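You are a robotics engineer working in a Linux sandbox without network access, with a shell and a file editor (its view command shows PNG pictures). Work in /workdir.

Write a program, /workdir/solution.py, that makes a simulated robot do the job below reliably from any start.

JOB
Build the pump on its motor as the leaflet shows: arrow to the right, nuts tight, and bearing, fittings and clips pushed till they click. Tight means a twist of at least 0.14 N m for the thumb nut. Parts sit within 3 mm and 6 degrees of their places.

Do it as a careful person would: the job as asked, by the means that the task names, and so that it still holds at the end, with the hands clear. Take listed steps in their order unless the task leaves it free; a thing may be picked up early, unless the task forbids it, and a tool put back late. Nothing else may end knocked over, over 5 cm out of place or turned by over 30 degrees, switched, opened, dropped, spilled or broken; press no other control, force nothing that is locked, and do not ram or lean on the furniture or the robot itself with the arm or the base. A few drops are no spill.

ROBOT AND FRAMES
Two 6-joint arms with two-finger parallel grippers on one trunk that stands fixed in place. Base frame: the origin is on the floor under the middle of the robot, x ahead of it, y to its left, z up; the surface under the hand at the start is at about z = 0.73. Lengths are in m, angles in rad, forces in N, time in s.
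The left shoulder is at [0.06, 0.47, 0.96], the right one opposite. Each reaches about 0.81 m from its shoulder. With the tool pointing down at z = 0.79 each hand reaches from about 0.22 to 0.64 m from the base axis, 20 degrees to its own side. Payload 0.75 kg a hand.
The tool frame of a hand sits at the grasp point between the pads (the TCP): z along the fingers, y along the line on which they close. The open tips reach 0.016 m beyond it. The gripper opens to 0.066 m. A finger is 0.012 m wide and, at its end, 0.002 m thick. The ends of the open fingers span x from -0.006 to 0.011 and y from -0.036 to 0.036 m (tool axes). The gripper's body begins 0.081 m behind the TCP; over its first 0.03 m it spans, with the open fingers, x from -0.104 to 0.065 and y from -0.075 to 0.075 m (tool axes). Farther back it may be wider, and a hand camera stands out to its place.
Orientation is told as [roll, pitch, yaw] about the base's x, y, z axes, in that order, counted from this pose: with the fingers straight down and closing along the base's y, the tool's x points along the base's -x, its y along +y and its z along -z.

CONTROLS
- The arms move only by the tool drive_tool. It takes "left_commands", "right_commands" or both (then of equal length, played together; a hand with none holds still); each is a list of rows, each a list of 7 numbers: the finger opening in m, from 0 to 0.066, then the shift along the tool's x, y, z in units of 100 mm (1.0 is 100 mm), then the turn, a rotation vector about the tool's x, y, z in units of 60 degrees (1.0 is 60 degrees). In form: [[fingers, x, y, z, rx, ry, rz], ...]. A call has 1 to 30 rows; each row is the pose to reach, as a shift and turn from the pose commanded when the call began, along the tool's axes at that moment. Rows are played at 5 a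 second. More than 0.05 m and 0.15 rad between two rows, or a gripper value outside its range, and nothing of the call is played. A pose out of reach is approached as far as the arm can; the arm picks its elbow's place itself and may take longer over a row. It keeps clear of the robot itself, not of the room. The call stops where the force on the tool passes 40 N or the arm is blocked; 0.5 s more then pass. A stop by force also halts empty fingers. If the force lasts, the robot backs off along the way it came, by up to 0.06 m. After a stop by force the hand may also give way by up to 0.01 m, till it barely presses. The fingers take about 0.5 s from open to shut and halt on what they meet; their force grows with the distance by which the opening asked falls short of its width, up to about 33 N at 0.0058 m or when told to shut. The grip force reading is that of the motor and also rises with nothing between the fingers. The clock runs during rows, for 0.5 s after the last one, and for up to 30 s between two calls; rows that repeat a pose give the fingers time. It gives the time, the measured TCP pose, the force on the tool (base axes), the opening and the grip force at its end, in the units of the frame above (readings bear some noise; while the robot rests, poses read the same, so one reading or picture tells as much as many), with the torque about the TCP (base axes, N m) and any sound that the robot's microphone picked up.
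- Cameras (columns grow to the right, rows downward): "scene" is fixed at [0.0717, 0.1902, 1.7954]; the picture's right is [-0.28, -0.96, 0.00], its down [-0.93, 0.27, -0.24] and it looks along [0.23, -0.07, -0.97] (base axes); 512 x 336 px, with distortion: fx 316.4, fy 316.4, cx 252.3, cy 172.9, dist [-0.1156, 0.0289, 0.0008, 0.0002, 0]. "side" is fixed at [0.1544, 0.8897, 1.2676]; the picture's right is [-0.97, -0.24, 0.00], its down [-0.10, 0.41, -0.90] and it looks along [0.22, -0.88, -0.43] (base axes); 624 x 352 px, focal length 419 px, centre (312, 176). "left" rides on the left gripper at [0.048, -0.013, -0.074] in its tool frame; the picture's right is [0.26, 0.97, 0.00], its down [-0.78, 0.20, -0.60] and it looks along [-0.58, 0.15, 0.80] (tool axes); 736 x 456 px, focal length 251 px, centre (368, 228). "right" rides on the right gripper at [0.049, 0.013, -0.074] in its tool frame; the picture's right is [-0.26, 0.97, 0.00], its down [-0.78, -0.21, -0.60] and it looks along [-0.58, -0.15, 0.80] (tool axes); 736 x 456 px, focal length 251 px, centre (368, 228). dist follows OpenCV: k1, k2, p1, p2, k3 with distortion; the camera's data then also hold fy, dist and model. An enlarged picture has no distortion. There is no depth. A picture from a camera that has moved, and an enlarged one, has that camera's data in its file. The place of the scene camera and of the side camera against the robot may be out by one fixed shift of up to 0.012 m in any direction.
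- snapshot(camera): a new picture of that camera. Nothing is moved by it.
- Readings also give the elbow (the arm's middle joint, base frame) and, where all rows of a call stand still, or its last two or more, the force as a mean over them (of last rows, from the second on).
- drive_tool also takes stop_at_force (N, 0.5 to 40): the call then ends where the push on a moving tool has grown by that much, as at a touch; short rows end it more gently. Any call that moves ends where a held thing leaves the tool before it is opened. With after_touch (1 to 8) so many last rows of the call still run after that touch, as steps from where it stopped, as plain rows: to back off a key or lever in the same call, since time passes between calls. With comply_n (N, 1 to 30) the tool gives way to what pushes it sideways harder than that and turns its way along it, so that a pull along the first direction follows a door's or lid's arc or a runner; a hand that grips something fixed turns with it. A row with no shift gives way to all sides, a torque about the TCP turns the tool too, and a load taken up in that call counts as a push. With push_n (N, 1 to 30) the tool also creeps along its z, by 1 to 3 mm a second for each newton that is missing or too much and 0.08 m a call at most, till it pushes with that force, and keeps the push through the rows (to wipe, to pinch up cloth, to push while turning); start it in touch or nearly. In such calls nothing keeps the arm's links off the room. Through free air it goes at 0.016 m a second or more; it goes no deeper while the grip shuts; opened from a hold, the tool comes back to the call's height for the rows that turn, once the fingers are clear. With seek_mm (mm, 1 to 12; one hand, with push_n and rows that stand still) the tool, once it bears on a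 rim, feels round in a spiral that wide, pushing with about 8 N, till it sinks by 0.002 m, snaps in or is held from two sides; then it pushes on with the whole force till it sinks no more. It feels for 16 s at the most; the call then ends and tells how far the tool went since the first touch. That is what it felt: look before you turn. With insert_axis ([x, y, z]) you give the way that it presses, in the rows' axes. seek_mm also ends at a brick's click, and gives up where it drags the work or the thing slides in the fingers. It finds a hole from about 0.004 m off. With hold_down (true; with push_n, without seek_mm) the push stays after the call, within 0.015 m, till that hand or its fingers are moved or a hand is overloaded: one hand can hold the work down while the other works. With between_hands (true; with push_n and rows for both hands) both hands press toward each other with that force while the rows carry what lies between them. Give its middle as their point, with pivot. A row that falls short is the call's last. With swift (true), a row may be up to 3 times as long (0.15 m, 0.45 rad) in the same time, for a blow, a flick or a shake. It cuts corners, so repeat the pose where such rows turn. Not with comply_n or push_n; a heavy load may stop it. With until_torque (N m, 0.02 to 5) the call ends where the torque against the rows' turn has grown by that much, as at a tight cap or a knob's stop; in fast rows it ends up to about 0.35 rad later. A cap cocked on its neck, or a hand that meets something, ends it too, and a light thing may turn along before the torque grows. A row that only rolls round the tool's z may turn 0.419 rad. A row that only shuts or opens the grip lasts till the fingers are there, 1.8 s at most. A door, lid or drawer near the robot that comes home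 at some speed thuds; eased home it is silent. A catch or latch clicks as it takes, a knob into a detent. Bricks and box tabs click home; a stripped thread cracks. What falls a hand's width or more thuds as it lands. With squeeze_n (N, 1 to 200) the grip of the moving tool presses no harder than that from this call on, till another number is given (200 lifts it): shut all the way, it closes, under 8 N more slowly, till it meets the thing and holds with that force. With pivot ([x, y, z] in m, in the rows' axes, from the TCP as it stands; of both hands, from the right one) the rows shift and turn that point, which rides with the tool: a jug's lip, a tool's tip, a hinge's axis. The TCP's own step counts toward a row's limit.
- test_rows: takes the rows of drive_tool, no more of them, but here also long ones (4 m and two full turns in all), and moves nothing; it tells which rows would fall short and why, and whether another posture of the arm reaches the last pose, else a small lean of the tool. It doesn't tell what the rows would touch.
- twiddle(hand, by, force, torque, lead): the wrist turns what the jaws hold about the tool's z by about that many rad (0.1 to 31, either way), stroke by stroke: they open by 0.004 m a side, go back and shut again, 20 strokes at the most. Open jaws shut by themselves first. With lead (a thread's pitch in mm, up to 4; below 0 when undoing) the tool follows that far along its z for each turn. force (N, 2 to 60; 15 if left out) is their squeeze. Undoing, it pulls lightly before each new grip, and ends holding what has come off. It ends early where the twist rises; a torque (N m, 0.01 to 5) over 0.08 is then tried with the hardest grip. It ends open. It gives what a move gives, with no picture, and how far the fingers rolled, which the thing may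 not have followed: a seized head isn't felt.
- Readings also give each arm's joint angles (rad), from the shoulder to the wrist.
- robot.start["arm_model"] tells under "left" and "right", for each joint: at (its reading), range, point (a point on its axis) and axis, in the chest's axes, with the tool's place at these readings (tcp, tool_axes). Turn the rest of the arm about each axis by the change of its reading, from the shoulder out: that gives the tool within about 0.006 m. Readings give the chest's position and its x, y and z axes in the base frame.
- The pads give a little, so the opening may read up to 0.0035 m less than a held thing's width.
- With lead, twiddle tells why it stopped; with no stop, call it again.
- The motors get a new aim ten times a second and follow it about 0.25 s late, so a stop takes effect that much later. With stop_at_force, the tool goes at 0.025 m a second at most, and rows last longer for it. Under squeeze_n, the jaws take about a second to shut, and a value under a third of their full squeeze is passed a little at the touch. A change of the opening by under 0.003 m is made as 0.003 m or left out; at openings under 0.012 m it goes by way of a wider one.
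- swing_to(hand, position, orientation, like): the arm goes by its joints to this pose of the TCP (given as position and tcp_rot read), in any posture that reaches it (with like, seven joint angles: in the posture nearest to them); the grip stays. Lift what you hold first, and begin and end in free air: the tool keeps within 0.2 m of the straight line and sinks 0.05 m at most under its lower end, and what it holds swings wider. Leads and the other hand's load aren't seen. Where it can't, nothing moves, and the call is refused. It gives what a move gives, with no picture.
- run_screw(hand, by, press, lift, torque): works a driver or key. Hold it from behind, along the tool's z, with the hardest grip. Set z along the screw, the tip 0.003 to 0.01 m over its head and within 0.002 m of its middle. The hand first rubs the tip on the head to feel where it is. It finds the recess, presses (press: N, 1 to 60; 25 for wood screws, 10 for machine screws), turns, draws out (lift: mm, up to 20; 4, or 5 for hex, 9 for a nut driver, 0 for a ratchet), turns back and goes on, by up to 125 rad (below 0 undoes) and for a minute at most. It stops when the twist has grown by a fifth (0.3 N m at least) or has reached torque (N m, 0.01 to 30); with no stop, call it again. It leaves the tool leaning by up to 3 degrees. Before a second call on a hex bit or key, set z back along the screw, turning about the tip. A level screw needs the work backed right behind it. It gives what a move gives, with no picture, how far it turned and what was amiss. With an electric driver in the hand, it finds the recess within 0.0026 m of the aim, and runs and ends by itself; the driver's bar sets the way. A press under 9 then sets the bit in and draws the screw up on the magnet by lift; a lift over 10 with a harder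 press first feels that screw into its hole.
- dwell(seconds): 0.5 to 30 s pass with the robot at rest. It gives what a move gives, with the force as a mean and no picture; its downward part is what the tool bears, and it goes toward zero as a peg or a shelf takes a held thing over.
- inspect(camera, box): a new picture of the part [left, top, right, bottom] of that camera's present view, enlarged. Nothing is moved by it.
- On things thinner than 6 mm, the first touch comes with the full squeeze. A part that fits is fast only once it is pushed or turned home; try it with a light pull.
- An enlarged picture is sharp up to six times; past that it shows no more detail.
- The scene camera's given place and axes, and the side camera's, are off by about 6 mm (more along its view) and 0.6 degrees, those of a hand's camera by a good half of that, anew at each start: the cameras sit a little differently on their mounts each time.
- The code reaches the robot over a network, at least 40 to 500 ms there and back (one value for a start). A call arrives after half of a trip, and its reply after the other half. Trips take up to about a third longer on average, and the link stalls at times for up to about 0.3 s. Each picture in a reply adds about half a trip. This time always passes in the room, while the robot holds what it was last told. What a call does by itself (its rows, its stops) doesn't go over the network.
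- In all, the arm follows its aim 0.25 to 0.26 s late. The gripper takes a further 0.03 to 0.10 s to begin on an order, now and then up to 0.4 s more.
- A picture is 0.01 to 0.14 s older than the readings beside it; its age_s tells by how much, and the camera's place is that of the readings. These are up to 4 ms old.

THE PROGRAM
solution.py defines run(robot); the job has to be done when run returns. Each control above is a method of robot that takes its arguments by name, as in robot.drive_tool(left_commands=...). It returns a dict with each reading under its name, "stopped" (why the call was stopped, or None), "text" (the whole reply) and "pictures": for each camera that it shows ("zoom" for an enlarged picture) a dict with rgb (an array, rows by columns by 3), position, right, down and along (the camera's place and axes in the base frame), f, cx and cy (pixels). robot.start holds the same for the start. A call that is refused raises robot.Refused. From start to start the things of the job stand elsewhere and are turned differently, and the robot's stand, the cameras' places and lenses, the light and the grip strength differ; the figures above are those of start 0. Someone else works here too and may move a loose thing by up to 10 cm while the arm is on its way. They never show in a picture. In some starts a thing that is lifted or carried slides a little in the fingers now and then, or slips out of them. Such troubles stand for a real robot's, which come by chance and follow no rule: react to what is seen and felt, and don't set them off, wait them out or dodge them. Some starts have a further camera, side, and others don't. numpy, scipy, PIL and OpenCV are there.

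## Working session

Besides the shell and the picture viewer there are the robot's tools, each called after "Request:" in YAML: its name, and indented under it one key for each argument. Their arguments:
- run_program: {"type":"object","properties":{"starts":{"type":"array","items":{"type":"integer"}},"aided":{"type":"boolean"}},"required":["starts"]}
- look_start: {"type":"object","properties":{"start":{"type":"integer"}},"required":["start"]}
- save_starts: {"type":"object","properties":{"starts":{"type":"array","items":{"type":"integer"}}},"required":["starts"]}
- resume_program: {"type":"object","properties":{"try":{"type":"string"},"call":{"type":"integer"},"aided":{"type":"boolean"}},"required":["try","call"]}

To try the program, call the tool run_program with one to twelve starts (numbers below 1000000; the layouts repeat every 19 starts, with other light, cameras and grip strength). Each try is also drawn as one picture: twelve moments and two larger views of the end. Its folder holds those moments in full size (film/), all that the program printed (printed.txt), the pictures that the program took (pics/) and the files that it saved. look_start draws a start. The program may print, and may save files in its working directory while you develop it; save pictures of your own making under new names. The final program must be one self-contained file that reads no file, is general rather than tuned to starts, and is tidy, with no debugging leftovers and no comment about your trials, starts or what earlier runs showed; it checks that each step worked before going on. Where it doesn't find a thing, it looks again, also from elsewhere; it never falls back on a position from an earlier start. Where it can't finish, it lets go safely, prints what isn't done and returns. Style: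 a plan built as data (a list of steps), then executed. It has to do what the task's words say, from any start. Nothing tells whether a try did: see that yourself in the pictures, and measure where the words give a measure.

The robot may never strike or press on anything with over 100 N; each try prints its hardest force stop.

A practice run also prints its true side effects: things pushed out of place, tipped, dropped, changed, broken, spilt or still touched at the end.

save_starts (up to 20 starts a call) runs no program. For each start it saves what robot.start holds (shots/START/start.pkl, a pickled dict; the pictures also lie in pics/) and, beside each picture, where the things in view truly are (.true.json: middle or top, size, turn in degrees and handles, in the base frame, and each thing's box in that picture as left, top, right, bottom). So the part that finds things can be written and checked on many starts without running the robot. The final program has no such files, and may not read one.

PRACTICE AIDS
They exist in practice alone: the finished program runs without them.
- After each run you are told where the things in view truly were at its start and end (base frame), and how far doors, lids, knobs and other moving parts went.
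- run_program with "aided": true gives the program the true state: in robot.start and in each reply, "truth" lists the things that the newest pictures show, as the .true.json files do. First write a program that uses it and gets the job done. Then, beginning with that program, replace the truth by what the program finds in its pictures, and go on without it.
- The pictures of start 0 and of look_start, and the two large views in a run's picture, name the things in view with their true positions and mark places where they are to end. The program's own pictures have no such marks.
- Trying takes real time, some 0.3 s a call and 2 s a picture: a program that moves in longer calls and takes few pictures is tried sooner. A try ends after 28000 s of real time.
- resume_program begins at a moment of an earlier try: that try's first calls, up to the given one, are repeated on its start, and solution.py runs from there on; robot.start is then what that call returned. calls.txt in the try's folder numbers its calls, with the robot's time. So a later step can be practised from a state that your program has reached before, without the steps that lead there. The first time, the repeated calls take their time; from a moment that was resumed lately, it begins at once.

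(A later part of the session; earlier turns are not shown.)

```bash
cd /workdir; cat src/i_bench.py src/j_route.py
```

```text
# ---------------------------------------------------------------- what is on the table

CELL = 0.0015
PALM_MARGIN = 0.005
SAME_POSE = np.repeat([0.012, 15 * DEG], 3)
GRID = np.stack(np.meshgrid(np.arange(0.15, 0.82, CELL), np.arange(-0.72, 0.72, CELL), [TABLE + 0.008],
                            indexing="ij"), axis=-1)[:, :, 0]


class Tints:
    """A wide picture's brightness and tint, each against that of the wooden table."""

    def __init__(self, view, blockers):
        self.view, self.blockers = view, blockers
        logs = np.log(cv2.GaussianBlur(view.rgb.astype(np.float32), (0, 0), 0.8) + 6)
        self.image = logs @ np.array([[0, 1, 0], [1, -1, 0], [0, -1, 1]], np.float32).T
        pixels, depth = view.project(GRID[::8, ::8].reshape(-1, 3))
        table = sample(self.image, pixels[None])[0][view.holds(pixels) & (depth > 0.05)]
        table = table[table[:, 0] > np.quantile(table[:, 0], 0.9) - 0.9]
        warmth = table[:, 1] - table[:, 2]
        self.wood = np.median(table[warmth > np.quantile(warmth, 0.85) - 0.15], axis=0)
        self.image -= self.wood

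    def at(self, points):
        """The tints at the points (rows by columns), how unlike wood they are, and which are in the picture."""
        pixels, depth = self.view.project(points)
        tints = sample(self.image, pixels)
        return tints, np.hypot(tints[..., 1] / 0.1, tints[..., 2] / 0.15), self.view.holds(pixels) & (depth > 0.05)

    def hidden(self, points, blockers=None, grown=0.003):
        return (blockers or self.blockers).hides(points, self.view.pose[:3, 3], grown)


class Bench:
    """The loose things and the obstacles, as they were last seen."""

    def __init__(self, eyes):
        self.eyes, self.things, self.shunned, self.nearest = eyes, [], [], 0.35
        self.furnish(Shape())

    @contextlib.contextmanager
    def attempt(self, tool):
        """A pose of the tool at which something goes wrong is shunned from then on."""
        self.shunned.append(tool)
        yield
        self.shunned.pop()

    def furnish(self, leaflet):
        self.furniture = Shape().add(BASE_PLATE).add(leaflet)
        self.furniture_cloud = self.furniture.cloud(0.012)

    def fixed(self):
        return Shape().add(self.eyes.pump, self.eyes.errors.motor(), edges=False).add(self.furniture)

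    def obstacles(self, without=None):
        """Points on the pump and on the loose things."""
        return np.vstack([apply(self.eyes.errors.motor(), self.eyes.pump_cloud),
                          *(apply(t.pose, t.kind.cloud) for t in self.things if t is not without)])

    def clearance(self, arm, tool, opening, obstacles, load=None):
        """How far the hand, its load and the forearm stay from everything, less a margin for bulky things."""
        grip = fingers(opening)
        if load:
            grip.add(load.kind.shape, load.pose, edges=False)
        local, bulky = apply(inv(tool), obstacles), apply(inv(tool), self.furniture_cloud)
        local = np.vstack([local[np.abs(local + 0.1 * Z).max(axis=1) < 0.2], bulky[np.abs(bulky).max(axis=1) < 0.26]])
        tips, palm = apply(tool, grip.vertices()), apply(tool, PALM.vertices())
        wrist = apply(tool, arm.linkage.wrist_in_tool)
        along, offsets = unit(arm.linkage.shoulder - wrist), obstacles[::3] - wrist
        offsets -= np.maximum(offsets @ along, 0)[:, None] * along
        return min(grip.clearance(local[np.abs(local).max(axis=1) < 0.11]), PALM.clearance(local) - PALM_MARGIN,
                   tips[:, 2].min() - TABLE + 0.003, palm[:, 2].min() - TABLE - PALM_MARGIN,
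                   self.furniture.clearance(np.vstack([tips, palm])) - PALM_MARGIN,
                   np.linalg.norm(offsets, axis=1).min() - 0.045)

    def ground(self, point):
        """The height of what a thing at that place rests on."""
        if np.all(np.abs(apply(inv(self.eyes.errors.motor()), point)[:2]) < (0.055, 0.062)):
            return MOTOR_FOOT + 0.008
        holders = [t for t in self.things if t.kind is HOLDER and norm((t.middle() - point)[:2]) > 0.015]
        return TABLE + 0.0085 * any(np.abs(apply(inv(t.pose), point)[:2]).max() < 0.052 for t in holders)

    def resting(self, thing):
        """The thing's pose as it must lie on level ground; on the pump it may lie anyhow."""
        return thing.pose if thing.is_perched() else thing.kind.settled(thing.pose, self.ground(thing.middle()))

    def see(self, arm, thing, doubt=0.004):
        """Looks closely at a loose thing and corrects its pose."""
        kind = thing.kind
        view = arm.look(apply(thing.pose, kind.vertices), 0.004 + 2 * doubt)
        prior = self.resting(thing)
        blockers = self.eyes.blockers(arm).add(self.fixed())
        for height, tilt in ((0.0005, 0.3 * DEG), (0.005, 8 * DEG))[thing.is_perched():]:
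            cov = spread((doubt, doubt, height), (tilt, tilt, 5 * DEG), lever=prior[:3, 3] - thing.middle())
            fit = self.eyes.sight(arm, view, kind.shape, prior, cov, blockers=blockers)
            if fit.good:
                reverse = kind.is_reversed(fit.pose, fit.traces[0].view, blockers)
                thing.pose = fit.seen @ kind.mark.reverse if reverse else fit.seen
                self.enter(thing)
                if reverse:
                    raise Setback(f"the {kind.name} lies the other way round")
                return
        self.things = [other for other in self.things if other is not thing]
        raise Setback(f"the {kind.name} isn't where it was")

    def glance(self, arm):
        view = arm.look()
        return Tints(view.placed(arm.tool() @ view.pose), self.eyes.blockers(arm).add(self.fixed()))

    def find_leaflet(self, glances):
        """Places the leaflet where the pictures show paper inside its lower edges and none outside."""
        def rim(inset):
            half = LEAFLET_HALF - inset
            return np.array([y * Y + inset * LEAFLET_SLOPE for y in np.linspace(-half, half, 16)]
                            + [s * half * Y + d * LEAFLET_SLOPE for s in (-1, 1) for d in np.linspace(0.01, 0.12, 8)])
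        centre, step = np.array([*self.eyes.errors.motor()[:2, 3] + (0.21, 0), 0]), np.array([0.012, 0.02, 4 * DEG])
        papers, signs = [], np.repeat([1, -1], 32)
        for glance in glances:
            rows, columns = np.mgrid[:glance.view.size[1]:2, :glance.view.size[0]:2]
            rays = glance.view.rays(np.column_stack([columns.ravel(), rows.ravel()]))
            hidden = glance.hidden(glance.view.pose[:3, 3] + 0.3 * unit(rays)).reshape(rows.shape)
            tints = glance.image[::2, ::2]
            paper = np.clip(1.5 - np.linalg.norm(tints[..., 1:] - GREY, axis=2) / 0.12, -1, 1)
            papers.append((np.minimum(paper, np.clip(3 * tints[..., 0] + 1, -1, 1)) * ~hidden).astype(np.float32))
        for span, inset in ((9, 0.009), (5, 0.003)):
            points = np.vstack([rim(inset), rim(-inset)])
            places = centre + step * np.array(list(itertools.product(range(-span, span + 1), repeat=3)))
            poses = [frame(rot(yaw * Z), (x, y, TABLE)) for x, y, yaw in places]
            world, scores = np.array([apply(pose, points) for pose in poses]), 0
            for glance, paper in zip(glances, papers):
                pixels, depth = glance.view.project(world)
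                scores += (sample(paper, pixels / 2) * (glance.view.holds(pixels) & (depth > 0.05))) @ signs
            centre, step = places[np.argmax(scores)], step / 4
        log("leaflet", centre * (1000, 1000, 57.3), scores.max())
        self.furnish(Shape().add(LEAFLET, poses[np.argmax(scores)]))

    def strike(self, glance):
        """Strikes out the things that are gone from a wide picture."""
        for thing in list(self.things):
            points = apply(thing.pose, thing.kind.cloud)[::3]
            _, odd, shown = (values[0] for values in glance.at(points[None]))
            shown &= ~glance.hidden(points)
            if shown.mean() > 0.7 and (odd[shown] > 0.45).mean() < 0.3:
                log("gone", thing.kind.name, thing.middle() * 1000)
                self.things.remove(thing)

    def unexplained(self, arm, glance, region):
        """Where a wide picture shows something new: unlike wood, or on a grey plate unlike both wood and grey."""
        tints, odd, shown = glance.at(GRID)
        motor, grey = self.eyes.errors.motor(), HOLDER.tints[0]
        fixed = self.eyes.blockers(arm).add(self.eyes.tower, motor, edges=False)
        known, plates = Shape().add(self.furniture), Shape().add(MOTOR_PLATE, motor)
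        for thing in self.things:
            if thing.sure:
                (plates if thing.kind is HOLDER else known).add(thing.kind.shape, thing.pose, edges=False)
        share = np.clip(tints[..., 1:] @ grey / (grey @ grey), 0, 1.2)
        vivid = np.linalg.norm(tints[..., 1:] - share[..., None] * grey, axis=2) > 0.2
        marked = shown & (odd > 0.62) & region
        for shape, grown, masked in ((fixed, 0.003, True), (known, 0.007, True), (plates, 0.006, ~vivid)):
            asked = marked & masked
            marked[asked] = ~glance.hidden(GRID[asked], shape, grown)
        marked = cv2.morphologyEx(marked.astype(np.uint8), cv2.MORPH_CLOSE, np.ones((3, 3)))
        return cv2.morphologyEx(marked, cv2.MORPH_OPEN, np.ones((3, 3)))

    def scan(self, arm, around=None, radius=0.45):
        """Brings the list of things up to date from a wide picture. A patch that fits nothing may be two things."""
        glance = self.glance(arm)
        self.strike(glance)
        around = glance.view.pose[:3, 3] if around is None else around
        tints, odd, _ = glance.at(GRID)
        marked = self.unexplained(arm, glance, np.linalg.norm(GRID[..., :2] - around[:2], axis=2) < radius + 0.1)
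        keep_scan(glance, marked)
        count, labels, stats, _ = cv2.connectedComponentsWithStats(marked)

        def explain(cells):
            place = GRID[cells].mean(axis=0)
            covered = any(norm((t.middle() - place)[:2]) < 0.6 * t.kind.radius for t in self.things
                          if t.sure and t.kind is not HOLDER)
            if covered or norm((place - around)[:2]) > radius:
                return True
            tint = np.average(tints[cells][:, 1:], axis=0, weights=np.minimum(odd[cells], 3) ** 2)
            return self.identify(arm, glance.view, place, ConvexHull(GRID[cells][:, :2]).volume, tint)
        for k in np.argsort(-stats[:, 4]):
            area, blob = stats[k, 4] * CELL ** 2, labels == k
            if k and area > 60e-6 and stats[k, 2:4].max() * CELL < 0.17 and not explain(blob) and area > 400e-6:
                offsets = GRID - GRID[blob].mean(axis=0)
                half = offsets @ np.linalg.svd(offsets[blob], full_matrices=False)[2][0] > 0
                explain(blob & half)
                explain(blob & ~half)

    def identify(self, arm, wide, place, area, tint):
        """Fits the kinds of like tint and size to an enlarged picture of a patch, and lists the best if it is good."""
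        def cover(kind, rest):
            pixels = wide.project(apply(shift(*place[:2], ground) @ rest, kind.vertices))[0]
            return ConvexHull(wide.on_plane(pixels, GRID[0, 0, 2])[:, :2]).volume
        ground = self.ground(place)
        place = wide.on_plane(wide.project(place)[0], place[2] + ground - TABLE)
        options = [(kind, rest, 0.96 ** rank) for kind in KINDS for rank, rest in enumerate(kind.rests)
                   if kind.resembles(tint) and 0.2 < area / cover(kind, rest) < 2.8]
        log("patch", place * 1000, round(area * 1e6), tint, [k.name for k, *_ in options])
        if not options:
            return False
        view = arm.look(place[None], 2 * max(kind.radius for kind, *_ in options))
        view = view.placed(arm.tool() @ view.pose)
        blockers, fits = self.eyes.blockers(arm).add(self.fixed()), []
        for kind, rest, usual in options:
            guesses = [shift(*place[:2], ground) @ yaw @ rest for yaw in kind.yaws(rest)]
            cov = spread((0.015, 0.015, 0.004), (1.5 * DEG, 1.5 * DEG, 15 * DEG))
            fit = locate(kind.shape, [view], guesses, cov, 0.006 + 0.4 * kind.radius, blockers, reaches=(12, 6, 3))
            whole = Trace(kind.shape, fit.pose, view, border=-400)
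            fit.kind, fit.merit = kind, usual * fit.merit * min(1, 0.25 + fit.count / max(len(whole.points), 1))
            fits.append(fit)
        best = max(fits, key=lambda fit: fit.merit)
        log("    ", [(f.kind.name, round(f.merit, 2)) for f in fits])
        note(best.kind.name.replace(" ", "_"), best)
        if best.merit < 0.48:
            return False
        kind = best.kind
        thing = Thing(kind, best.pose @ kind.mark.reverse if kind.is_reversed(best.pose, view, blockers) else best.pose)
        thing.sure = best.merit > 0.62
        for other in self.things:
            if other.kind is kind and np.all(np.abs(gap(kind.twin(thing.pose, other.pose), other.pose)) < SAME_POSE):
                thing, other.sure = other, True
        self.enter(thing)
        return True

    def search_pump(self, arm, kind):
        """Lists a part of this kind that has come to lie on the pump or hangs on its studs, if there is one."""
        eyes = self.eyes
        deck = max([0.09, *(apply(p.pose, p.kind.vertices)[:, 2].max() for p in eyes.built.values() if p.kind.is_plate)])
        poses = [shift(z=STUD_TOP - 0.004 if kind.is_plate else deck) @ yaw @ rest
                 for rest in kind.rests for yaw in kind.yaws(rest)]
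        if kind.is_plate:
            poses += [shift(z=z) @ turn(tilt) @ yaw for z in np.arange(deck, STUD_TOP, 0.012)
                      for tilt in tilts(12 * DEG)[:5] for yaw in spins(4)[:4 // kind.folds]]
        view = arm.look(apply(eyes.errors.motor(), [(0, 0, deck), (0, 0, STUD_TOP + 0.02)]), 0.05)
        eyes.see_pump(arm, view)
        view, blockers = view.placed(arm.tool() @ view.pose), eyes.blockers(arm).add(self.fixed())
        fit = locate(kind.shape, [view], list(eyes.errors.motor() @ poses), spread(0.015, 15 * DEG),
                     0.012 if kind.is_plate else 0.035, blockers, tries=8)
        note("perch", fit)
        thing = Thing(kind, fit.pose @ kind.mark.reverse if kind.is_reversed(fit.pose, view, blockers) else fit.pose)
        if fit.merit > 0.52 and fit.count > 0.5 * len(Trace(kind.shape, fit.pose, view).points) and thing.is_perched():
            self.enter(thing)
            return True
        return False

    def enter(self, thing):
        """Lists a thing in place of whatever was thought to lie just there."""
        def overlaps(other):
            apart = norm((other.middle() - thing.middle())[:2])
            stacked = (other.kind is HOLDER) != (thing.kind is HOLDER)
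            return other is thing or apart < 0.5 * (other.kind.radius + thing.kind.radius) and not stacked
        self.things = [other for other in self.things if not overlaps(other)] + [thing]
# ---------------------------------------------------------------- choosing grasps and ways

RELAY_COST = 2.0
HEADROOM, RUNG = 0.015, 0.02
CARRY_LEVEL, LEVELS = TABLE + 0.04, (0.79, 0.85, 0.925, 1.0, 1.06)
RELAY_SPOTS = [(0.29, 0.0), (0.25, 0.1), (0.25, -0.1), (0.36, 0.28), (0.36, -0.28)]


def penalty(value, good, bad):
    """Nothing from `good` on, one at `bad`, and endless beyond it."""
    share = np.maximum((good - value) / (good - bad), 0)
    return np.where(share <= 1, share ** 2, np.inf)


def discomfort(arm, tools):
    """How ill each tool pose suits the arm; endless where it can't take it."""
    angles, limits = arm.posture_for(tools), arm.linkage.limits
    room = (np.minimum(angles - limits[:, 0], limits[:, 1] - angles) * (1, 4, 4, 1, 1.5, 1)).min(axis=-1)
    return (2 * penalty(arm.linkage.slack(tools), 0.04, 0.005) + penalty(room, 0.45, 0.12)
            + penalty(angles[..., 4], 0.6, 0.25) + np.nan_to_num(0.2 * angles[..., 3] ** 2 + 0.02 * angles[..., 5] ** 2))


def cheapest(costs):
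    return tuple(int(k) for k in np.unravel_index(costs.argmin(), costs.shape))


def raised(pose, height):
    return shift(z=height) @ pose


def within_reach(arm, tool):
    """The pose, drawn level toward the shoulder if the arm needs that."""
    for _ in range(60):
        if arm.linkage.slack(tool) > 0.015:
            break
        tool = moved(tool, unit((arm.linkage.shoulder - tool[:3, 3]) * (1, 1, 0)) * 0.01)
    return tool


class Place:
    """Placements of a part, each with its symmetric twins, and what every arm's grasps cost at them."""

    def __init__(self, bench, arms, kind, poses, lift, play, things=None, grasps=None, final=False, daring=0.0):
        self.bench, self.arms, self.grasps, self.play, self.things = bench, arms, grasps or kind.grasps, play, things
        self.approach = [*(lift * k / 3 for k in (1, 2, 3)), *(lift + 0.025 * k * Z for k in (1, 2, 3, 4))]
        self.daring = daring
        self.poses, self.clouds = np.array(poses)[:, None] @ spins(kind.folds), {}
        self.tools = self.poses[None] @ np.array([inv(grasp.pose) for grasp in self.grasps])[:, None, None]
        usable = self.tools[..., 2, 2] < 0.05
        tools = self.tools[usable]
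        widths = np.broadcast_to(np.array([g.width + play for g in self.grasps])[:, None, None], usable.shape)[usable]
        lowest = (tools[:, 2, 3] - TABLE + (tools[:, 2, :3] @ PALM.vertices().T).min(axis=1) - PALM_MARGIN,
                  tools[:, 2, 3] - TABLE + (tools[:, 2, :3] @ fingers(0).vertices().T).min(axis=1)
                  - widths / 2 * np.abs(tools[:, 2, 1]))
        lean = np.arctan2(-tools[:, 2, 0], -tools[:, 2, 2])
        cost = (penalty(lowest[0], 0.02, 0.002) + penalty(lowest[1], 0.003, 0.001) + (lean - 0.35) ** 2
                + tools[:, 2, 1] ** 2 + 15 * final * np.maximum(np.abs(lean) - 0.73, 0) ** 2)
        for bad in bench.shunned:
            cost += 1.5 * ((np.linalg.norm(tools[:, :3, 3] - bad[:3, 3], axis=1) < 0.02)
                           & ((tools[:, :3, :3] * bad[:3, :3]).sum(axis=(1, 2)) > 2.8))
        usable[usable], tools, cost = np.isfinite(cost), tools[np.isfinite(cost)], cost[np.isfinite(cost)]
        self.cost = np.full((len(arms), *usable.shape), np.inf)
        for costs, arm in zip(self.cost, arms):
            costs[usable] = cost + np.maximum(discomfort(arm, tools), 0.5 * discomfort(arm, shift(*lift) @ tools))
        if final:
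            self.cost += np.array([grasp.clumsy for grasp in self.grasps])[:, None, None]
        self.best, self.checked = self.cost.min(axis=3), set()

    def twin(self, stance):
        return int(self.cost[stance].argmin())

    def confirm(self, stance):
        """Adds the cost of nearby obstacles to the best twin of (arm, grasp, placement); true if that was known."""
        (a, g, m), s = stance, self.twin(stance)
        if (*stance, s) in self.checked:
            return True
        without = self.things[m] if self.things else None
        if without not in self.clouds:
            self.clouds[without] = self.bench.obstacles(without)
        width, room = self.grasps[g].width, np.inf
        for offset, play in [(0 * Z, -0.002), *((offset, self.play) for offset in (0 * Z, *self.approach))]:
            if room > -self.daring:
                room = min(room, self.bench.clearance(self.arms[a], moved(self.tools[g, m, s], offset),
                                                      min(width + play, WIDEST), self.clouds[without]))
        self.cost[a, g, m, s] += (2 + 2000 * self.daring) * penalty(room, 0.005, 0.0003 - self.daring)
        self.best[stance] = self.cost[stance].min()
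        self.checked.add((*stance, s))
        return False

    def describe(self, stance):
        """The stance's arm, grasp and pose of the part."""
        return self.arms[stance[0]], self.grasps[stance[1]], self.poses[stance[2], self.twin(stance)]

    def choice(self):
        """The cheapest stance of all, if there is one."""
        while np.isfinite(self.best.min()):
            stance = cheapest(self.best + np.array([grasp.cost for grasp in self.grasps])[:, None])
            if self.confirm(stance):
                return self.describe(stance)
        return None


class Leg:
    """One carry: which arm takes which thing by which grasp, and where it rests it if it can't go to its seat."""

    def __init__(self, arm, grasp, pose, thing, rest=None, cost=0.0, daring=0.0):
        self.arm, self.grasp, self.pick, self.thing = arm, grasp, pose @ inv(grasp.pose), thing
        self.rest, self.cost, self.daring = rest, cost, daring


def first_leg(source, seat, relays=None):
    """The first carry of the cheapest way from the source to the seat, with up to two rests on the table."""
    grip = np.array([grasp.cost for grasp in source.grasps])[:, None]
    while True:
        onward = [seat.best + grip]
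        for _ in range(2 if relays else 0):
            resting = (relays.best + onward[-1].min(axis=2, keepdims=True)).min(axis=(0, 1)) + RELAY_COST
            onward.append(relays.best + resting + grip)
        totals = [source.best + costs.min(axis=2, keepdims=True) for costs in onward]
        rests = int(np.argmin([total.min() for total in totals]))
        if not np.isfinite(totals[rests].min()):
            return None
        stances = [(source, cheapest(totals[rests]))]
        for left in range(rests, -1, -1):
            a, g, _ = stances[-1][1]
            m = int(onward[left][a, g].argmin())
            stances.append((relays if left else seat, (a, g, m)))
            if left:
                stances.append((relays, (*cheapest(relays.best[..., m] + onward[left - 1].min(axis=2)), m)))
        if all([place.confirm(stance) for place, stance in stances]):
            (_, start), (_, end) = stances[:2]
            return Leg(*source.describe(start), source.things[start[2]], relays.describe(end)[2] if rests else None,
                       totals[rests].min())


def relay_poses(bench, kind):
    """Resting poses on free spots of the table, no nearer to its edge than things were found."""
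    spots = GRID[54:300:7, 220:-220:7, :2].reshape(-1, 2)
    spots = spots[spots[:, 0] > bench.nearest + 0.02]
    room = cKDTree(bench.obstacles()[:, :2]).query(spots)[0] - kind.radius
    costs = [np.linalg.norm(spots - wanted, axis=1) + 0.2 * penalty(room, 0.05, 0.008) for wanted in RELAY_SPOTS]
    return [shift(*spots[cost.argmin()], TABLE) @ yaw @ rest
            for cost in costs for rest in kind.rests for yaw in kind.yaws(rest)]


class Way:
    """Finds a hand's way to a pose: straight up, across over whatever lies between, and straight down."""

    def __init__(self, bench, arm):
        self.bench, self.arm, self.obstacles = bench, arm, bench.obstacles()
        hand = fingers(arm.opening).add(PALM)
        self.hand = (hand.add(arm.held.kind.shape, arm.held.pose) if arm.held else hand).vertices()

    def probe(self, posture):
        arm, tool = self.arm, self.arm.tool_at(posture)
        return posture, apply(tool, self.hand), self.bench.clearance(arm, tool, arm.opening, self.obstacles, arm.held)

    def room(self, postures):
        def between(a, b):
            stride, least = np.linalg.norm(a[1] - b[1], axis=1).max(), min(a[2], b[2])
            if stride < 0.008 or least < 0 or a[2] + b[2] - stride > 2 * HEADROOM:
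                return least
            middle = self.probe((a[0] + b[0]) / 2)
            return min(between(a, middle), between(middle, b))
        probes = [self.probe(posture) for posture in postures]
        return min(between(a, b) for a, b in zip(probes, probes[1:]))

    def lowest(self, tool):
        return apply(tool, self.hand)[:, 2].min()

    def climbs(self, goal):
        """The postures from either end up to the lowest level at which the way across is free."""
        arm, ways = self.arm, []
        tools, ends = (arm.tool(), goal), [arm.posture(), arm.posture_for(goal)]
        if np.isnan(ends).any():
            raise Setback("out of reach")
        tightest = np.clip([self.probe(end)[2] for end in ends], (-1, 0), HEADROOM)
        least = max(self.lowest(tool) for tool in tools) if arm.held else 0
        for level in (least, *(level for level in LEVELS if level > least)):
            rises = [level - self.lowest(tool) for tool in tools]
            tops = [within_reach(arm, raised(tool, rise)) if rise > 0 else tool for tool, rise in zip(tools, rises)]
            try:
                up, down = ([end, *arm.line(tool, top, RUNG)] for end, tool, top in zip(ends, tools, tops))
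            except Setback:
                continue
            spare = [self.room(part) - min(room, 0.5 * room) + 0.001 for part, room in zip((up, down), tightest)]
            ways.append((min(*spare, 0.5 * (self.room([up[-1], down[-1]]) - HEADROOM)), up, down))
            if ways[-1][0] >= 0:
                break
        spare, up, down = max(ways, key=lambda way: way[0], default=(-1, None, None))
        if spare < -0.005:
            raise Setback(f"no free way for the {arm.side} arm")
        return up, down

    def low(self, up, down):
        """The way across in short steps, sunk as near to the table as the things on it allow."""
        def depth(shaft):
            return len(list(itertools.takewhile(
                lambda posture: np.isfinite(posture).all() and self.probe(posture)[2] > HEADROOM, shaft[1:])))
        arm, level = self.arm, self.lowest(self.arm.tool_at(up[-1]))
        stride = np.linalg.norm(self.probe(up[-1])[1] - self.probe(down[-1])[1], axis=1).max()
        shafts = [[top, *(arm.posture_for(raised(arm.tool_at(top), rung - self.lowest(arm.tool_at(top))))
                          for rung in np.arange(level - RUNG, CARRY_LEVEL - RUNG / 2, -RUNG))]
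                  for top in np.linspace(up[-1], down[-1], int(1.2 * stride / RUNG) + 2)[1:-1]]
        shafts = [up[::-1], *shafts, down[::-1]]
        depths = [depth(shaft) for shaft in shafts]
        rungs = [len(up) - 1, *(min(depths[max(k - 1, 0):k + 3]) for k in range(len(shafts) - 1)), len(down) - 1]
        return [shaft[k] for shaft, a, b in zip(shafts, rungs, rungs[1:])
                for k in np.linspace(a, b, abs(b - a) + 1).round().astype(int)]


def travel(bench, arm, goal):
    """Takes the hand to the pose; with a load it goes slowly and low, so that what slips doesn't fall far."""
    way = Way(bench, arm)
    up, down = way.climbs(goal)
    if arm.follow(way.low(up, down) if arm.held else [*up[1:], up[-1], down[-1], *down[::-1]]):
        raise Setback(f"the {arm.side} arm was stopped on its way")
```

```bash
cd /workdir; cat src/k_work.py src/m_screw.py src/n_plan.py
```

```text
# ---------------------------------------------------------------- looking round, picking up and putting down

PICK_PLAY, RELEASE_PLAY = 0.010, 0.005
HOVER, DARING = 0.06, 0.005
MOTOR_LOOKS = [(0, 0.45, 0.3), (0.6, 0.4, 0.24), (-0.6, 0.4, 0.24), (0, 0.75, 0.23), (1.2, 0.2, 0.24), (0, 0.45, 0.22)]
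TABLE_LOOKS = [(0.42, 0.1, 0.3), (0.3, 0.12, 0), (0.3, 0.2, -0.3), (0.3, 0.42, 0), (0.42, 0.42, 0.3)]


class Workshop:
    """The two arms, their eyes and the table, with the moves that all steps share."""

    def __init__(self, robot):
        self.robot, self.errors = robot, Errors()
        self.arms = [Arm(robot, side, self.errors) for side in HANDS]
        self.eyes = Eyes(self.errors)
        self.bench = Bench(self.eyes)
        self.chance = np.random.default_rng(0)

    def parked(self, arm):
        return norm(arm.tool()[:3, 3] - PARKED[arm.side]) < 0.04

    def park(self, arm):
        if not self.parked(arm):
            travel(self.bench, arm, frame(FINGERS_DOWN, PARKED[arm.side]))

    def go(self, arm, tool):
        self.park(self.arms[arm is self.arms[0]])
        travel(self.bench, arm, within_reach(arm, tool))

    def look_at(self, arm, point, yaw=0.0, lean=0.45, distance=0.22):
        """Brings the hand's camera to bear on the point, turned by `yaw` from the way the shoulder sees it."""
        axes = leaning(heading(point - arm.linkage.shoulder) + yaw * arm.outward, lean)
        ray = axes @ arm.camera[:3, :3] @ unit([0, -0.42, 1])
        self.go(arm, frame(axes, point - ray * distance - axes @ arm.camera[:3, 3]))

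    def calibrate(self):
        """Finds the fingers, the motor and the leaflet, and with them the errors of both arms."""
        for arm in self.arms:
            self.park(arm)
            self.eyes.find_fingers(arm)
            arm.grip(WIDEST)
        for arm, y in itertools.product(self.arms, (0.05, 0.16, -0.04)):
            self.go(arm, frame(FINGERS_DOWN, (0.37, y * arm.outward, 1.06)))
            found = self.eyes.spot_motor(arm)
            if found is not None:
                break
        else:
            raise Setback("the motor can't be found")
        self.errors.motor_guess = shift(*found[:2, 3], MOTOR_FOOT)
        glances = []
        for arm in self.arms:
            good = 0
            for look in MOTOR_LOOKS * 2:
                if good < len(MOTOR_LOOKS):
                    self.look_at(arm, apply(self.errors.motor(), 0.08 * Z), *look)
                    good += self.eyes.see_pump(arm, rough=good < 2).good
            if good < 3:
                raise Setback(f"the {arm.side} camera can't make out the motor")
            for y in (-0.05, 0.15):
                self.go(arm, frame(leaning(-0.26 * arm.outward, 0.7), (0.44, found[1, 3] + y * arm.outward, 1.04)))
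                glances.append(self.bench.glance(arm))
        self.bench.find_leaflet(glances)

    def survey(self, wanted=None):
        """Looks over the table, from other places each time, or just till it finds a thing of the wanted kind."""
        for arm in sorted(self.arms, key=lambda arm: abs(arm.tool()[1, 3])):
            for x, y, lean in TABLE_LOOKS:
                stray = self.chance.uniform(-1, 1, 3) * (0.06, 0.1, 0.5) * (wanted is not None)
                self.go(arm, frame(leaning(stray[2] - 0.26 * arm.outward, lean),
                                   (x + stray[0], y * arm.outward + stray[1], 1.04)))
                self.bench.scan(arm)
                if any(thing.kind is wanted for thing in self.bench.things):
                    return
        if wanted is None:
            self.bench.nearest = min([self.bench.nearest, *(thing.middle()[0] for thing in self.bench.things)])

    def search_pump(self, kind):
        """Looks with either hand for a part that has come to lie on the pump."""
        for arm in sorted(self.arms, key=self.parked):
            self.look_at(arm, apply(self.errors.motor(), 0.15 * Z), self.chance.uniform(-0.5, 0.5), 0.2, 0.2)
            if self.bench.search_pump(arm, kind):
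                return True
        return False

    def choose(self, kind, seats, lift):
        """The next carry for a part of this kind on its way to one of the seats."""
        if not any(thing.kind is kind for thing in self.bench.things) and not self.search_pump(kind):
            self.survey(kind)
        things = [thing for thing in self.bench.things if thing.kind is kind]
        things = [thing for thing in things if thing.is_perched()] or things
        if not things:
            for thing in self.bench.things:
                thing.sure = False
            raise Impasse(f"no {kind.name} can be found")
        poses = [self.bench.resting(thing) for thing in things]
        source = Place(self.bench, self.arms, kind, poses, HOVER * Z, PICK_PLAY, things)
        seat = Place(self.bench, self.arms, kind, seats, lift, RELEASE_PLAY, final=True)
        leg = first_leg(source, seat)
        if leg is None or leg.cost > RELAY_COST:
            relays = Place(self.bench, self.arms, kind, relay_poses(self.bench, kind), HOVER * Z, PICK_PLAY)
            leg = first_leg(source, seat, relays)
        leg = leg or self.makeshift(things[0], poses[0])
        log("LEG", kind.name, leg.arm.side, round(leg.grasp.lean / DEG), leg.rest is None or leg.rest[:3, 2:].T,
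            round(leg.cost, 2), leg.thing.middle() * 1000, leg.daring)
        return leg

    def makeshift(self, thing, pose):
        """A way to get an ill-placed thing out at all, though the hand may brush what is beside it."""
        choice = Place(self.bench, self.arms, thing.kind, [pose], HOVER * Z, PICK_PLAY, [thing],
                       thing.kind.makeshifts, daring=DARING).choice()
        if choice is None:
            self.bench.things.remove(thing)
            raise Impasse(f"there is no way to take the {thing.kind.name}")
        return Leg(*choice, thing, daring=DARING)

    def reach_round(self, leg):
        """Brings the open fingers round the thing; gives how far it is off their middle."""
        arm, thing, kind = leg.arm, leg.thing, leg.thing.kind
        hold = inv(self.bench.resting(thing)) @ leg.pick
        self.go(arm, raised(leg.pick, HOVER))
        arm.grip(leg.grasp.width + PICK_PLAY)
        self.bench.scan(arm, around=thing.middle(), radius=0.15)
        if thing not in self.bench.things:
            raise Setback(f"the {kind.name} has been moved")
        self.bench.see(arm, thing)
        if self.bench.clearance(arm, thing.pose @ hold, arm.opening, self.bench.obstacles(thing)) < -0.002 - leg.daring:
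            raise Setback(f"something is in the way of the {kind.name}")
        for height in (0.025, 0, 0, 0):
            if arm.glide(raised(thing.pose @ hold, height)):
                raise Setback(f"the hand was stopped on its way to the {kind.name}")
            self.bench.see(arm, thing, 0.002)
            miss = apply(inv(arm.tool()) @ thing.pose @ hold, TIP) - TIP
            log("   miss", miss * 1000)
            if np.all(np.abs(miss) < (0.0015, 0.002, 0.0012)) or not height and norm(miss) > 0.012:
                break
        if np.any(np.abs(miss) > 0.004):
            raise Setback(f"the fingers don't get round the {kind.name}")
        return miss[1] + leg.grasp.tip[1]

    def pick(self, leg):
        arm, thing, kind = leg.arm, leg.thing, leg.thing.kind
        with self.bench.attempt(leg.pick):
            aside = self.reach_round(leg)
        pose = kind.twin(inv(arm.tool()) @ thing.pose, leg.grasp.pose)
        gentle = leg.grasp.width - kind.squash if kind.squash else 0
        arm.grip(gentle - 0.008 * thing.is_perched())
        log("   grip", arm.opening, arm.reply[arm.side + "_finger_force"])
        self.bench.things.remove(thing)
        arm.carry(Thing(kind, shift(y=-aside) @ pose, leg.grasp.width))
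        arm.glide(raised(arm.tool(), max(MOTOR_FOOT + STUD_TOP + 0.03 - thing.middle()[2], 0.04)
                         if thing.is_perched() else 0.04))
        if thing.is_perched():
            arm.grip(gentle)
        if not self.eyes.see_load(arm):
            raise Setback(f"the {kind.name} can't be made out in the fingers")
        log("   held", gap(arm.held.pose, pose) * KK, gap(arm.held.pose, leg.grasp.pose) * KK)

    def let_go(self, arm, play=RELEASE_PLAY):
        arm.grip(arm.held.width + play)
        held = arm.held
        arm.carry(None)
        return Thing(held.kind, arm.tool() @ held.pose)

    def put_down(self, arm, pose):
        self.go(arm, raised(pose @ inv(arm.held.pose), 0.03))
        self.eyes.see_load(arm)
        arm.glide(raised(pose @ inv(arm.held.pose), -0.0005), 0.005, free=False)
        self.bench.enter(self.let_go(arm, PICK_PLAY))
        arm.glide(raised(arm.tool(), HOVER))

    def holder(self):
        return next((arm for arm in self.arms if arm.held), None)

    def stance(self, arm, poses, lift, play):
        """The best of the poses for the held part, turned as suits the hand; None if none will do."""
        choice = Place(self.bench, [arm], arm.held.kind, poses, lift, play, grasps=[arm.held],
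                       daring=0.0018).choice()
        return None if choice is None else choice[2]

    def set_aside(self, arm):
        pose = self.stance(arm, relay_poses(self.bench, arm.held.kind), HOVER * Z, PICK_PLAY)
        if pose is None:
            raise Setback(f"the {arm.held.kind.name} can't be put down")
        self.put_down(arm, pose)

    def fetch(self, kind, seats, lift):
        """Gets a part into a hand in a grasp that suits a seat on the motor; gives that hand and that seat."""
        for _ in range(5):
            if not self.holder():
                leg = self.choose(kind, self.errors.motor() @ seats, lift)
                self.pick(leg)
                if leg.rest is not None:
                    self.put_down(leg.arm, leg.rest)
                    continue
            arm = self.holder()
            pose = self.stance(arm, self.errors.motor() @ seats, lift, RELEASE_PLAY)
            if pose is not None:
                return arm, inv(self.errors.motor()) @ pose
            self.set_aside(arm)
        raise Setback(f"the {kind.name} doesn't come to hand the right way")

    def regain(self):
        """After a setback: takes any push off the hands, and looks below one that has lost its part. What can't
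        be made out in the fingers is put down."""
        for arm in self.arms:
            arm.ease()
            if arm.has_lost():
                lost = self.let_go(arm)
                self.look_at(arm, np.append(lost.middle()[:2], TABLE), lean=0.1, distance=0.33)
                self.bench.scan(arm)
                if norm((lost.middle() - self.errors.motor()[:3, 3])[:2]) < 0.07:
                    self.search_pump(lost.kind)
            elif arm.held and arm.held.unseen > 1:
                self.set_aside(arm)

    def persist(self, action, remedy=None, patience=10):
        """Repeats the action till it goes through."""
        last = None
        while patience > 0:
            try:
                if last:
                    (remedy or self.regain)()
                return action()
            except (Setback, self.robot.Refused) as trouble:
                last, patience = trouble, patience - getattr(trouble, "weight", 1)
                setback(self, trouble)
        raise Setback(str(last))

    def stand_down(self):
        """Puts down what a hand still holds and takes both hands out of the way."""
        if self.holder():
            self.set_aside(self.holder())
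        for arm in self.arms:
            self.park(arm)
# ---------------------------------------------------------------- turning a nut

STROKE_STEP = 7 * DEG
STROKE_HOLDS = [Grasp(KNURL, lean * DEG).pose for lean in (0, 6, 12, 18, 24, 30, 36)]
STROKE_OPENING = 0.03
PITCH, TURNS = 0.0008, 6.0
TIGHT, WRIST_FRICTION = 0.14, 0.025


class Turning(Joint):
    """The work on a thumb nut: strokes about its stud, which the hand makes at a lean where it must."""

    turns = TURNS

    def height(self):
        return PITCH * max(TURNS - self.turns, 0)

    def at(self, hold, angles, sunk=0.0):
        """The tool's poses for a hold on the nut, so far clockwise."""
        return self.world(self.height() - sunk) @ np.array([turn(-angle * Z) for angle in angles]) @ inv(hold)

    def sweep(self, arm, hold, first=-2 * np.pi):
        """The angles of the longest stroke that the arm can make with this hold."""
        angles, obstacles = np.arange(first, 2 * np.pi, STROKE_STEP), self.shop.bench.obstacles()
        tools = self.at(hold, angles)
        free = (discomfort(arm, tools) < 2.2) & (arm.linkage.slack(tools) > 0.012)
        free[1:] &= np.abs(np.diff(arm.posture_for(tools), axis=0)).max(axis=1) < 3 * STROKE_STEP
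        free[free] = [self.shop.bench.clearance(arm, tool, STROKE_OPENING, obstacles) > 0.002 for tool in tools[free]]
        runs = [list(run) for good, run in itertools.groupby(range(len(angles)), free.__getitem__) if good]
        return angles[max(runs, key=len, default=[])]

    def swing(self, hold, angles):
        """Turns the hand through the angles; it bears down on the nut till the thread must have taken."""
        tools = self.at(hold, angles, 0.003 * (self.turns < 1))
        self.turns += len(angles) * STROKE_STEP / (2 * np.pi)
        stopped = self.arm.follow(self.arm.posture_for(tools), free=False, settle=0)
        log("   twist", round(self.turns, 2), round(self.twist(), 3), self.arm.force, tr(self.shop)[-4:])
        return stopped

    def twist(self):
        """The torque with which the nut holds back the hand, from the wrist's last joint."""
        arm, axis = self.arm, self.arm.tool()[:3, 2]
        return arm.torque @ axis / (self.world()[:3, 2] @ axis) - WRIST_FRICTION

    def fetch(self):
        super().fetch()
        self.turns = 0.0
        angles = self.sweep(self.arm, self.arm.held.pose)
        if len(angles) < 4:
            self.shop.set_aside(self.arm)
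            raise Setback(f"the {self.step.name} can't be turned in this grasp")
        self.seat = self.seat @ turn(-angles[1] * Z)

    def drive(self):
        """Starts the nut on its thread."""
        hold = self.arm.held.pose
        angles = self.sweep(self.arm, hold, STROKE_STEP)
        if angles.min(initial=np.inf) > 4 * STROKE_STEP or self.swing(hold, angles):
            self.inside = False
            raise Setback(f"the {self.step.name} can't be turned on its stud")

    def take(self, hold, angle):
        """Shuts the fingers on the nut where a stroke begins."""
        arm = self.arm
        self.eyes.list_part(self.step.name, Thing(self.kind, self.place @ shift(z=self.height())))
        for _ in range(3):
            self.eyes.see_pump(arm, self.eyes.pump_top(arm, self.kind, self.place))
            tool = self.at(hold, [angle])[0]
            if norm(gap(arm.tool(), tool)[:3]) < 0.0025:
                break
            arm.friction.doubt()
            arm.glide(tool)
        arm.grip(0)
        if arm.opening < 0.015:
            raise Setback(f"the fingers don't find the {self.step.name}")

    def stroke(self, hold, angles):
        """One stroke and the way back; gives the twists that were read once the nut held back."""
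        arm, done, twists = self.arm, 1, []
        self.take(hold, angles[0])
        while done < len(angles) and len(twists) < 3:
            part = angles[done:done + (2 if twists else 12 if self.turns < TURNS - 0.6 else 4)]
            done += len(part)
            if self.swing(hold, part):
                break
            if twists or self.twist() > 0.1 and self.turns > TURNS - 1:
                twists.append(self.twist())
        arm.grip(STROKE_OPENING)
        if arm.follow(arm.posture_for(self.at(hold, angles[:done][::-1])), settle=1):
            raise Setback(f"the hand was stopped beside the {self.step.name}")
        return twists

    def finish(self):
        """Turns the nut till two strokes out of three have read the twist that is asked for."""
        self.arm, hold, angles = max(((arm, hold, self.sweep(arm, hold)) for arm in self.shop.arms for hold in STROKE_HOLDS),
                                     key=lambda way: len(way[2]) * abs(way[1][2, 2]))
        log("   STROKES", self.arm.side, np.arccos(-hold[2, 2]) / DEG, len(angles))
        if len(angles) < 5:
            raise Setback(f"no hand can turn the {self.step.name}")
        self.arm.grip(STROKE_OPENING)
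        self.shop.go(self.arm, raised(self.at(hold, angles[:1])[0], 0.025))
        twists, limit = [], max(self.turns, TURNS) + 2.5
        while sum(twist >= TIGHT for twist in twists[-3:]) < 2:
            if self.turns > limit:
                raise Setback(f"the {self.step.name} doesn't get tight")
            twists.append(max(self.stroke(hold, angles), default=0))
        self.arm.glide(raised(self.arm.tool(), 0.025))
        log("   TIGHT", np.round(twists, 3), self.turns)
        if self.check() > 0.003:
            raise Setback(f"the {self.step.name} stands proud of the cover")
# ---------------------------------------------------------------- the plan

CARTRIDGES = [Step(f"cartridge {k + 1}", CARTRIDGE, Pressing, "valve plate", (*bore, 4), 8, 0.9)
              for k, bore in enumerate(BORES[[0, 1, 3, 2]])]
NUTS = [Step(f"thumb nut {k + 1}", NUT, Turning, None, (*STUDS[stud], 158), 9, 0.8)
        for k, stud in enumerate((0, 2, 1, 3))]

# A step that comes up a second time goes over a part that its neighbours may have loosened.
PLAN = [
    Step("bearing", BEARING, Clicking, None, (0, 0, 90), 11, 0.8),
    Step("bearing housing", HOUSING, Joint, None, (0, 0, 90), 77, 1.1),
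    Step("diaphragm", DIAPHRAGM, Draping, None, (0, 0, 105), 55, 1.1),
    Step("valve plate", VALVE_PLATE, Joint, None, (0, 0, 116), 51, 1.1),
    *CARTRIDGES,
    *CARTRIDGES[:-1],
    Step("cover", COVER, Joint, None, (0, 0, 128), 39, 1.1, rot(-90 * DEG * Z)),
    *NUTS,
    *NUTS,
    *(Step(f"fitting {k + 1}", FITTING, Clicking, "cover", (30 * s, 0, 15), 10, 0.7, align(Z, s * X), (0, 30))
      for k, s in enumerate((1, -1))),
    *(Step(f"clip {k + 1}", CLIP, Clicking, "cover", (40 * s, 0, 6), 13, 0.5, rot(90 * DEG * Z))
      for k, s in enumerate((1, -1))),
]


def run(robot):
    shop, waiting = Workshop(robot), list(PLAN)
    try:
        shop.persist(shop.calibrate)
        shop.persist(shop.survey)
        while waiting:
            joint = waiting[0].joint(shop, waiting[0])
            shop.persist(joint.work, joint.recover)
            print(f"Fitted: {waiting.pop(0).name}")
    except Setback as trouble:
        print(f"Stopped, as {trouble}. Not done: {', '.join(step.name for step in waiting)}")
    try:
        shop.persist(shop.stand_down, patience=3)
    except Setback as trouble:
        print(f"The hands aren't clear, as {trouble}")
```

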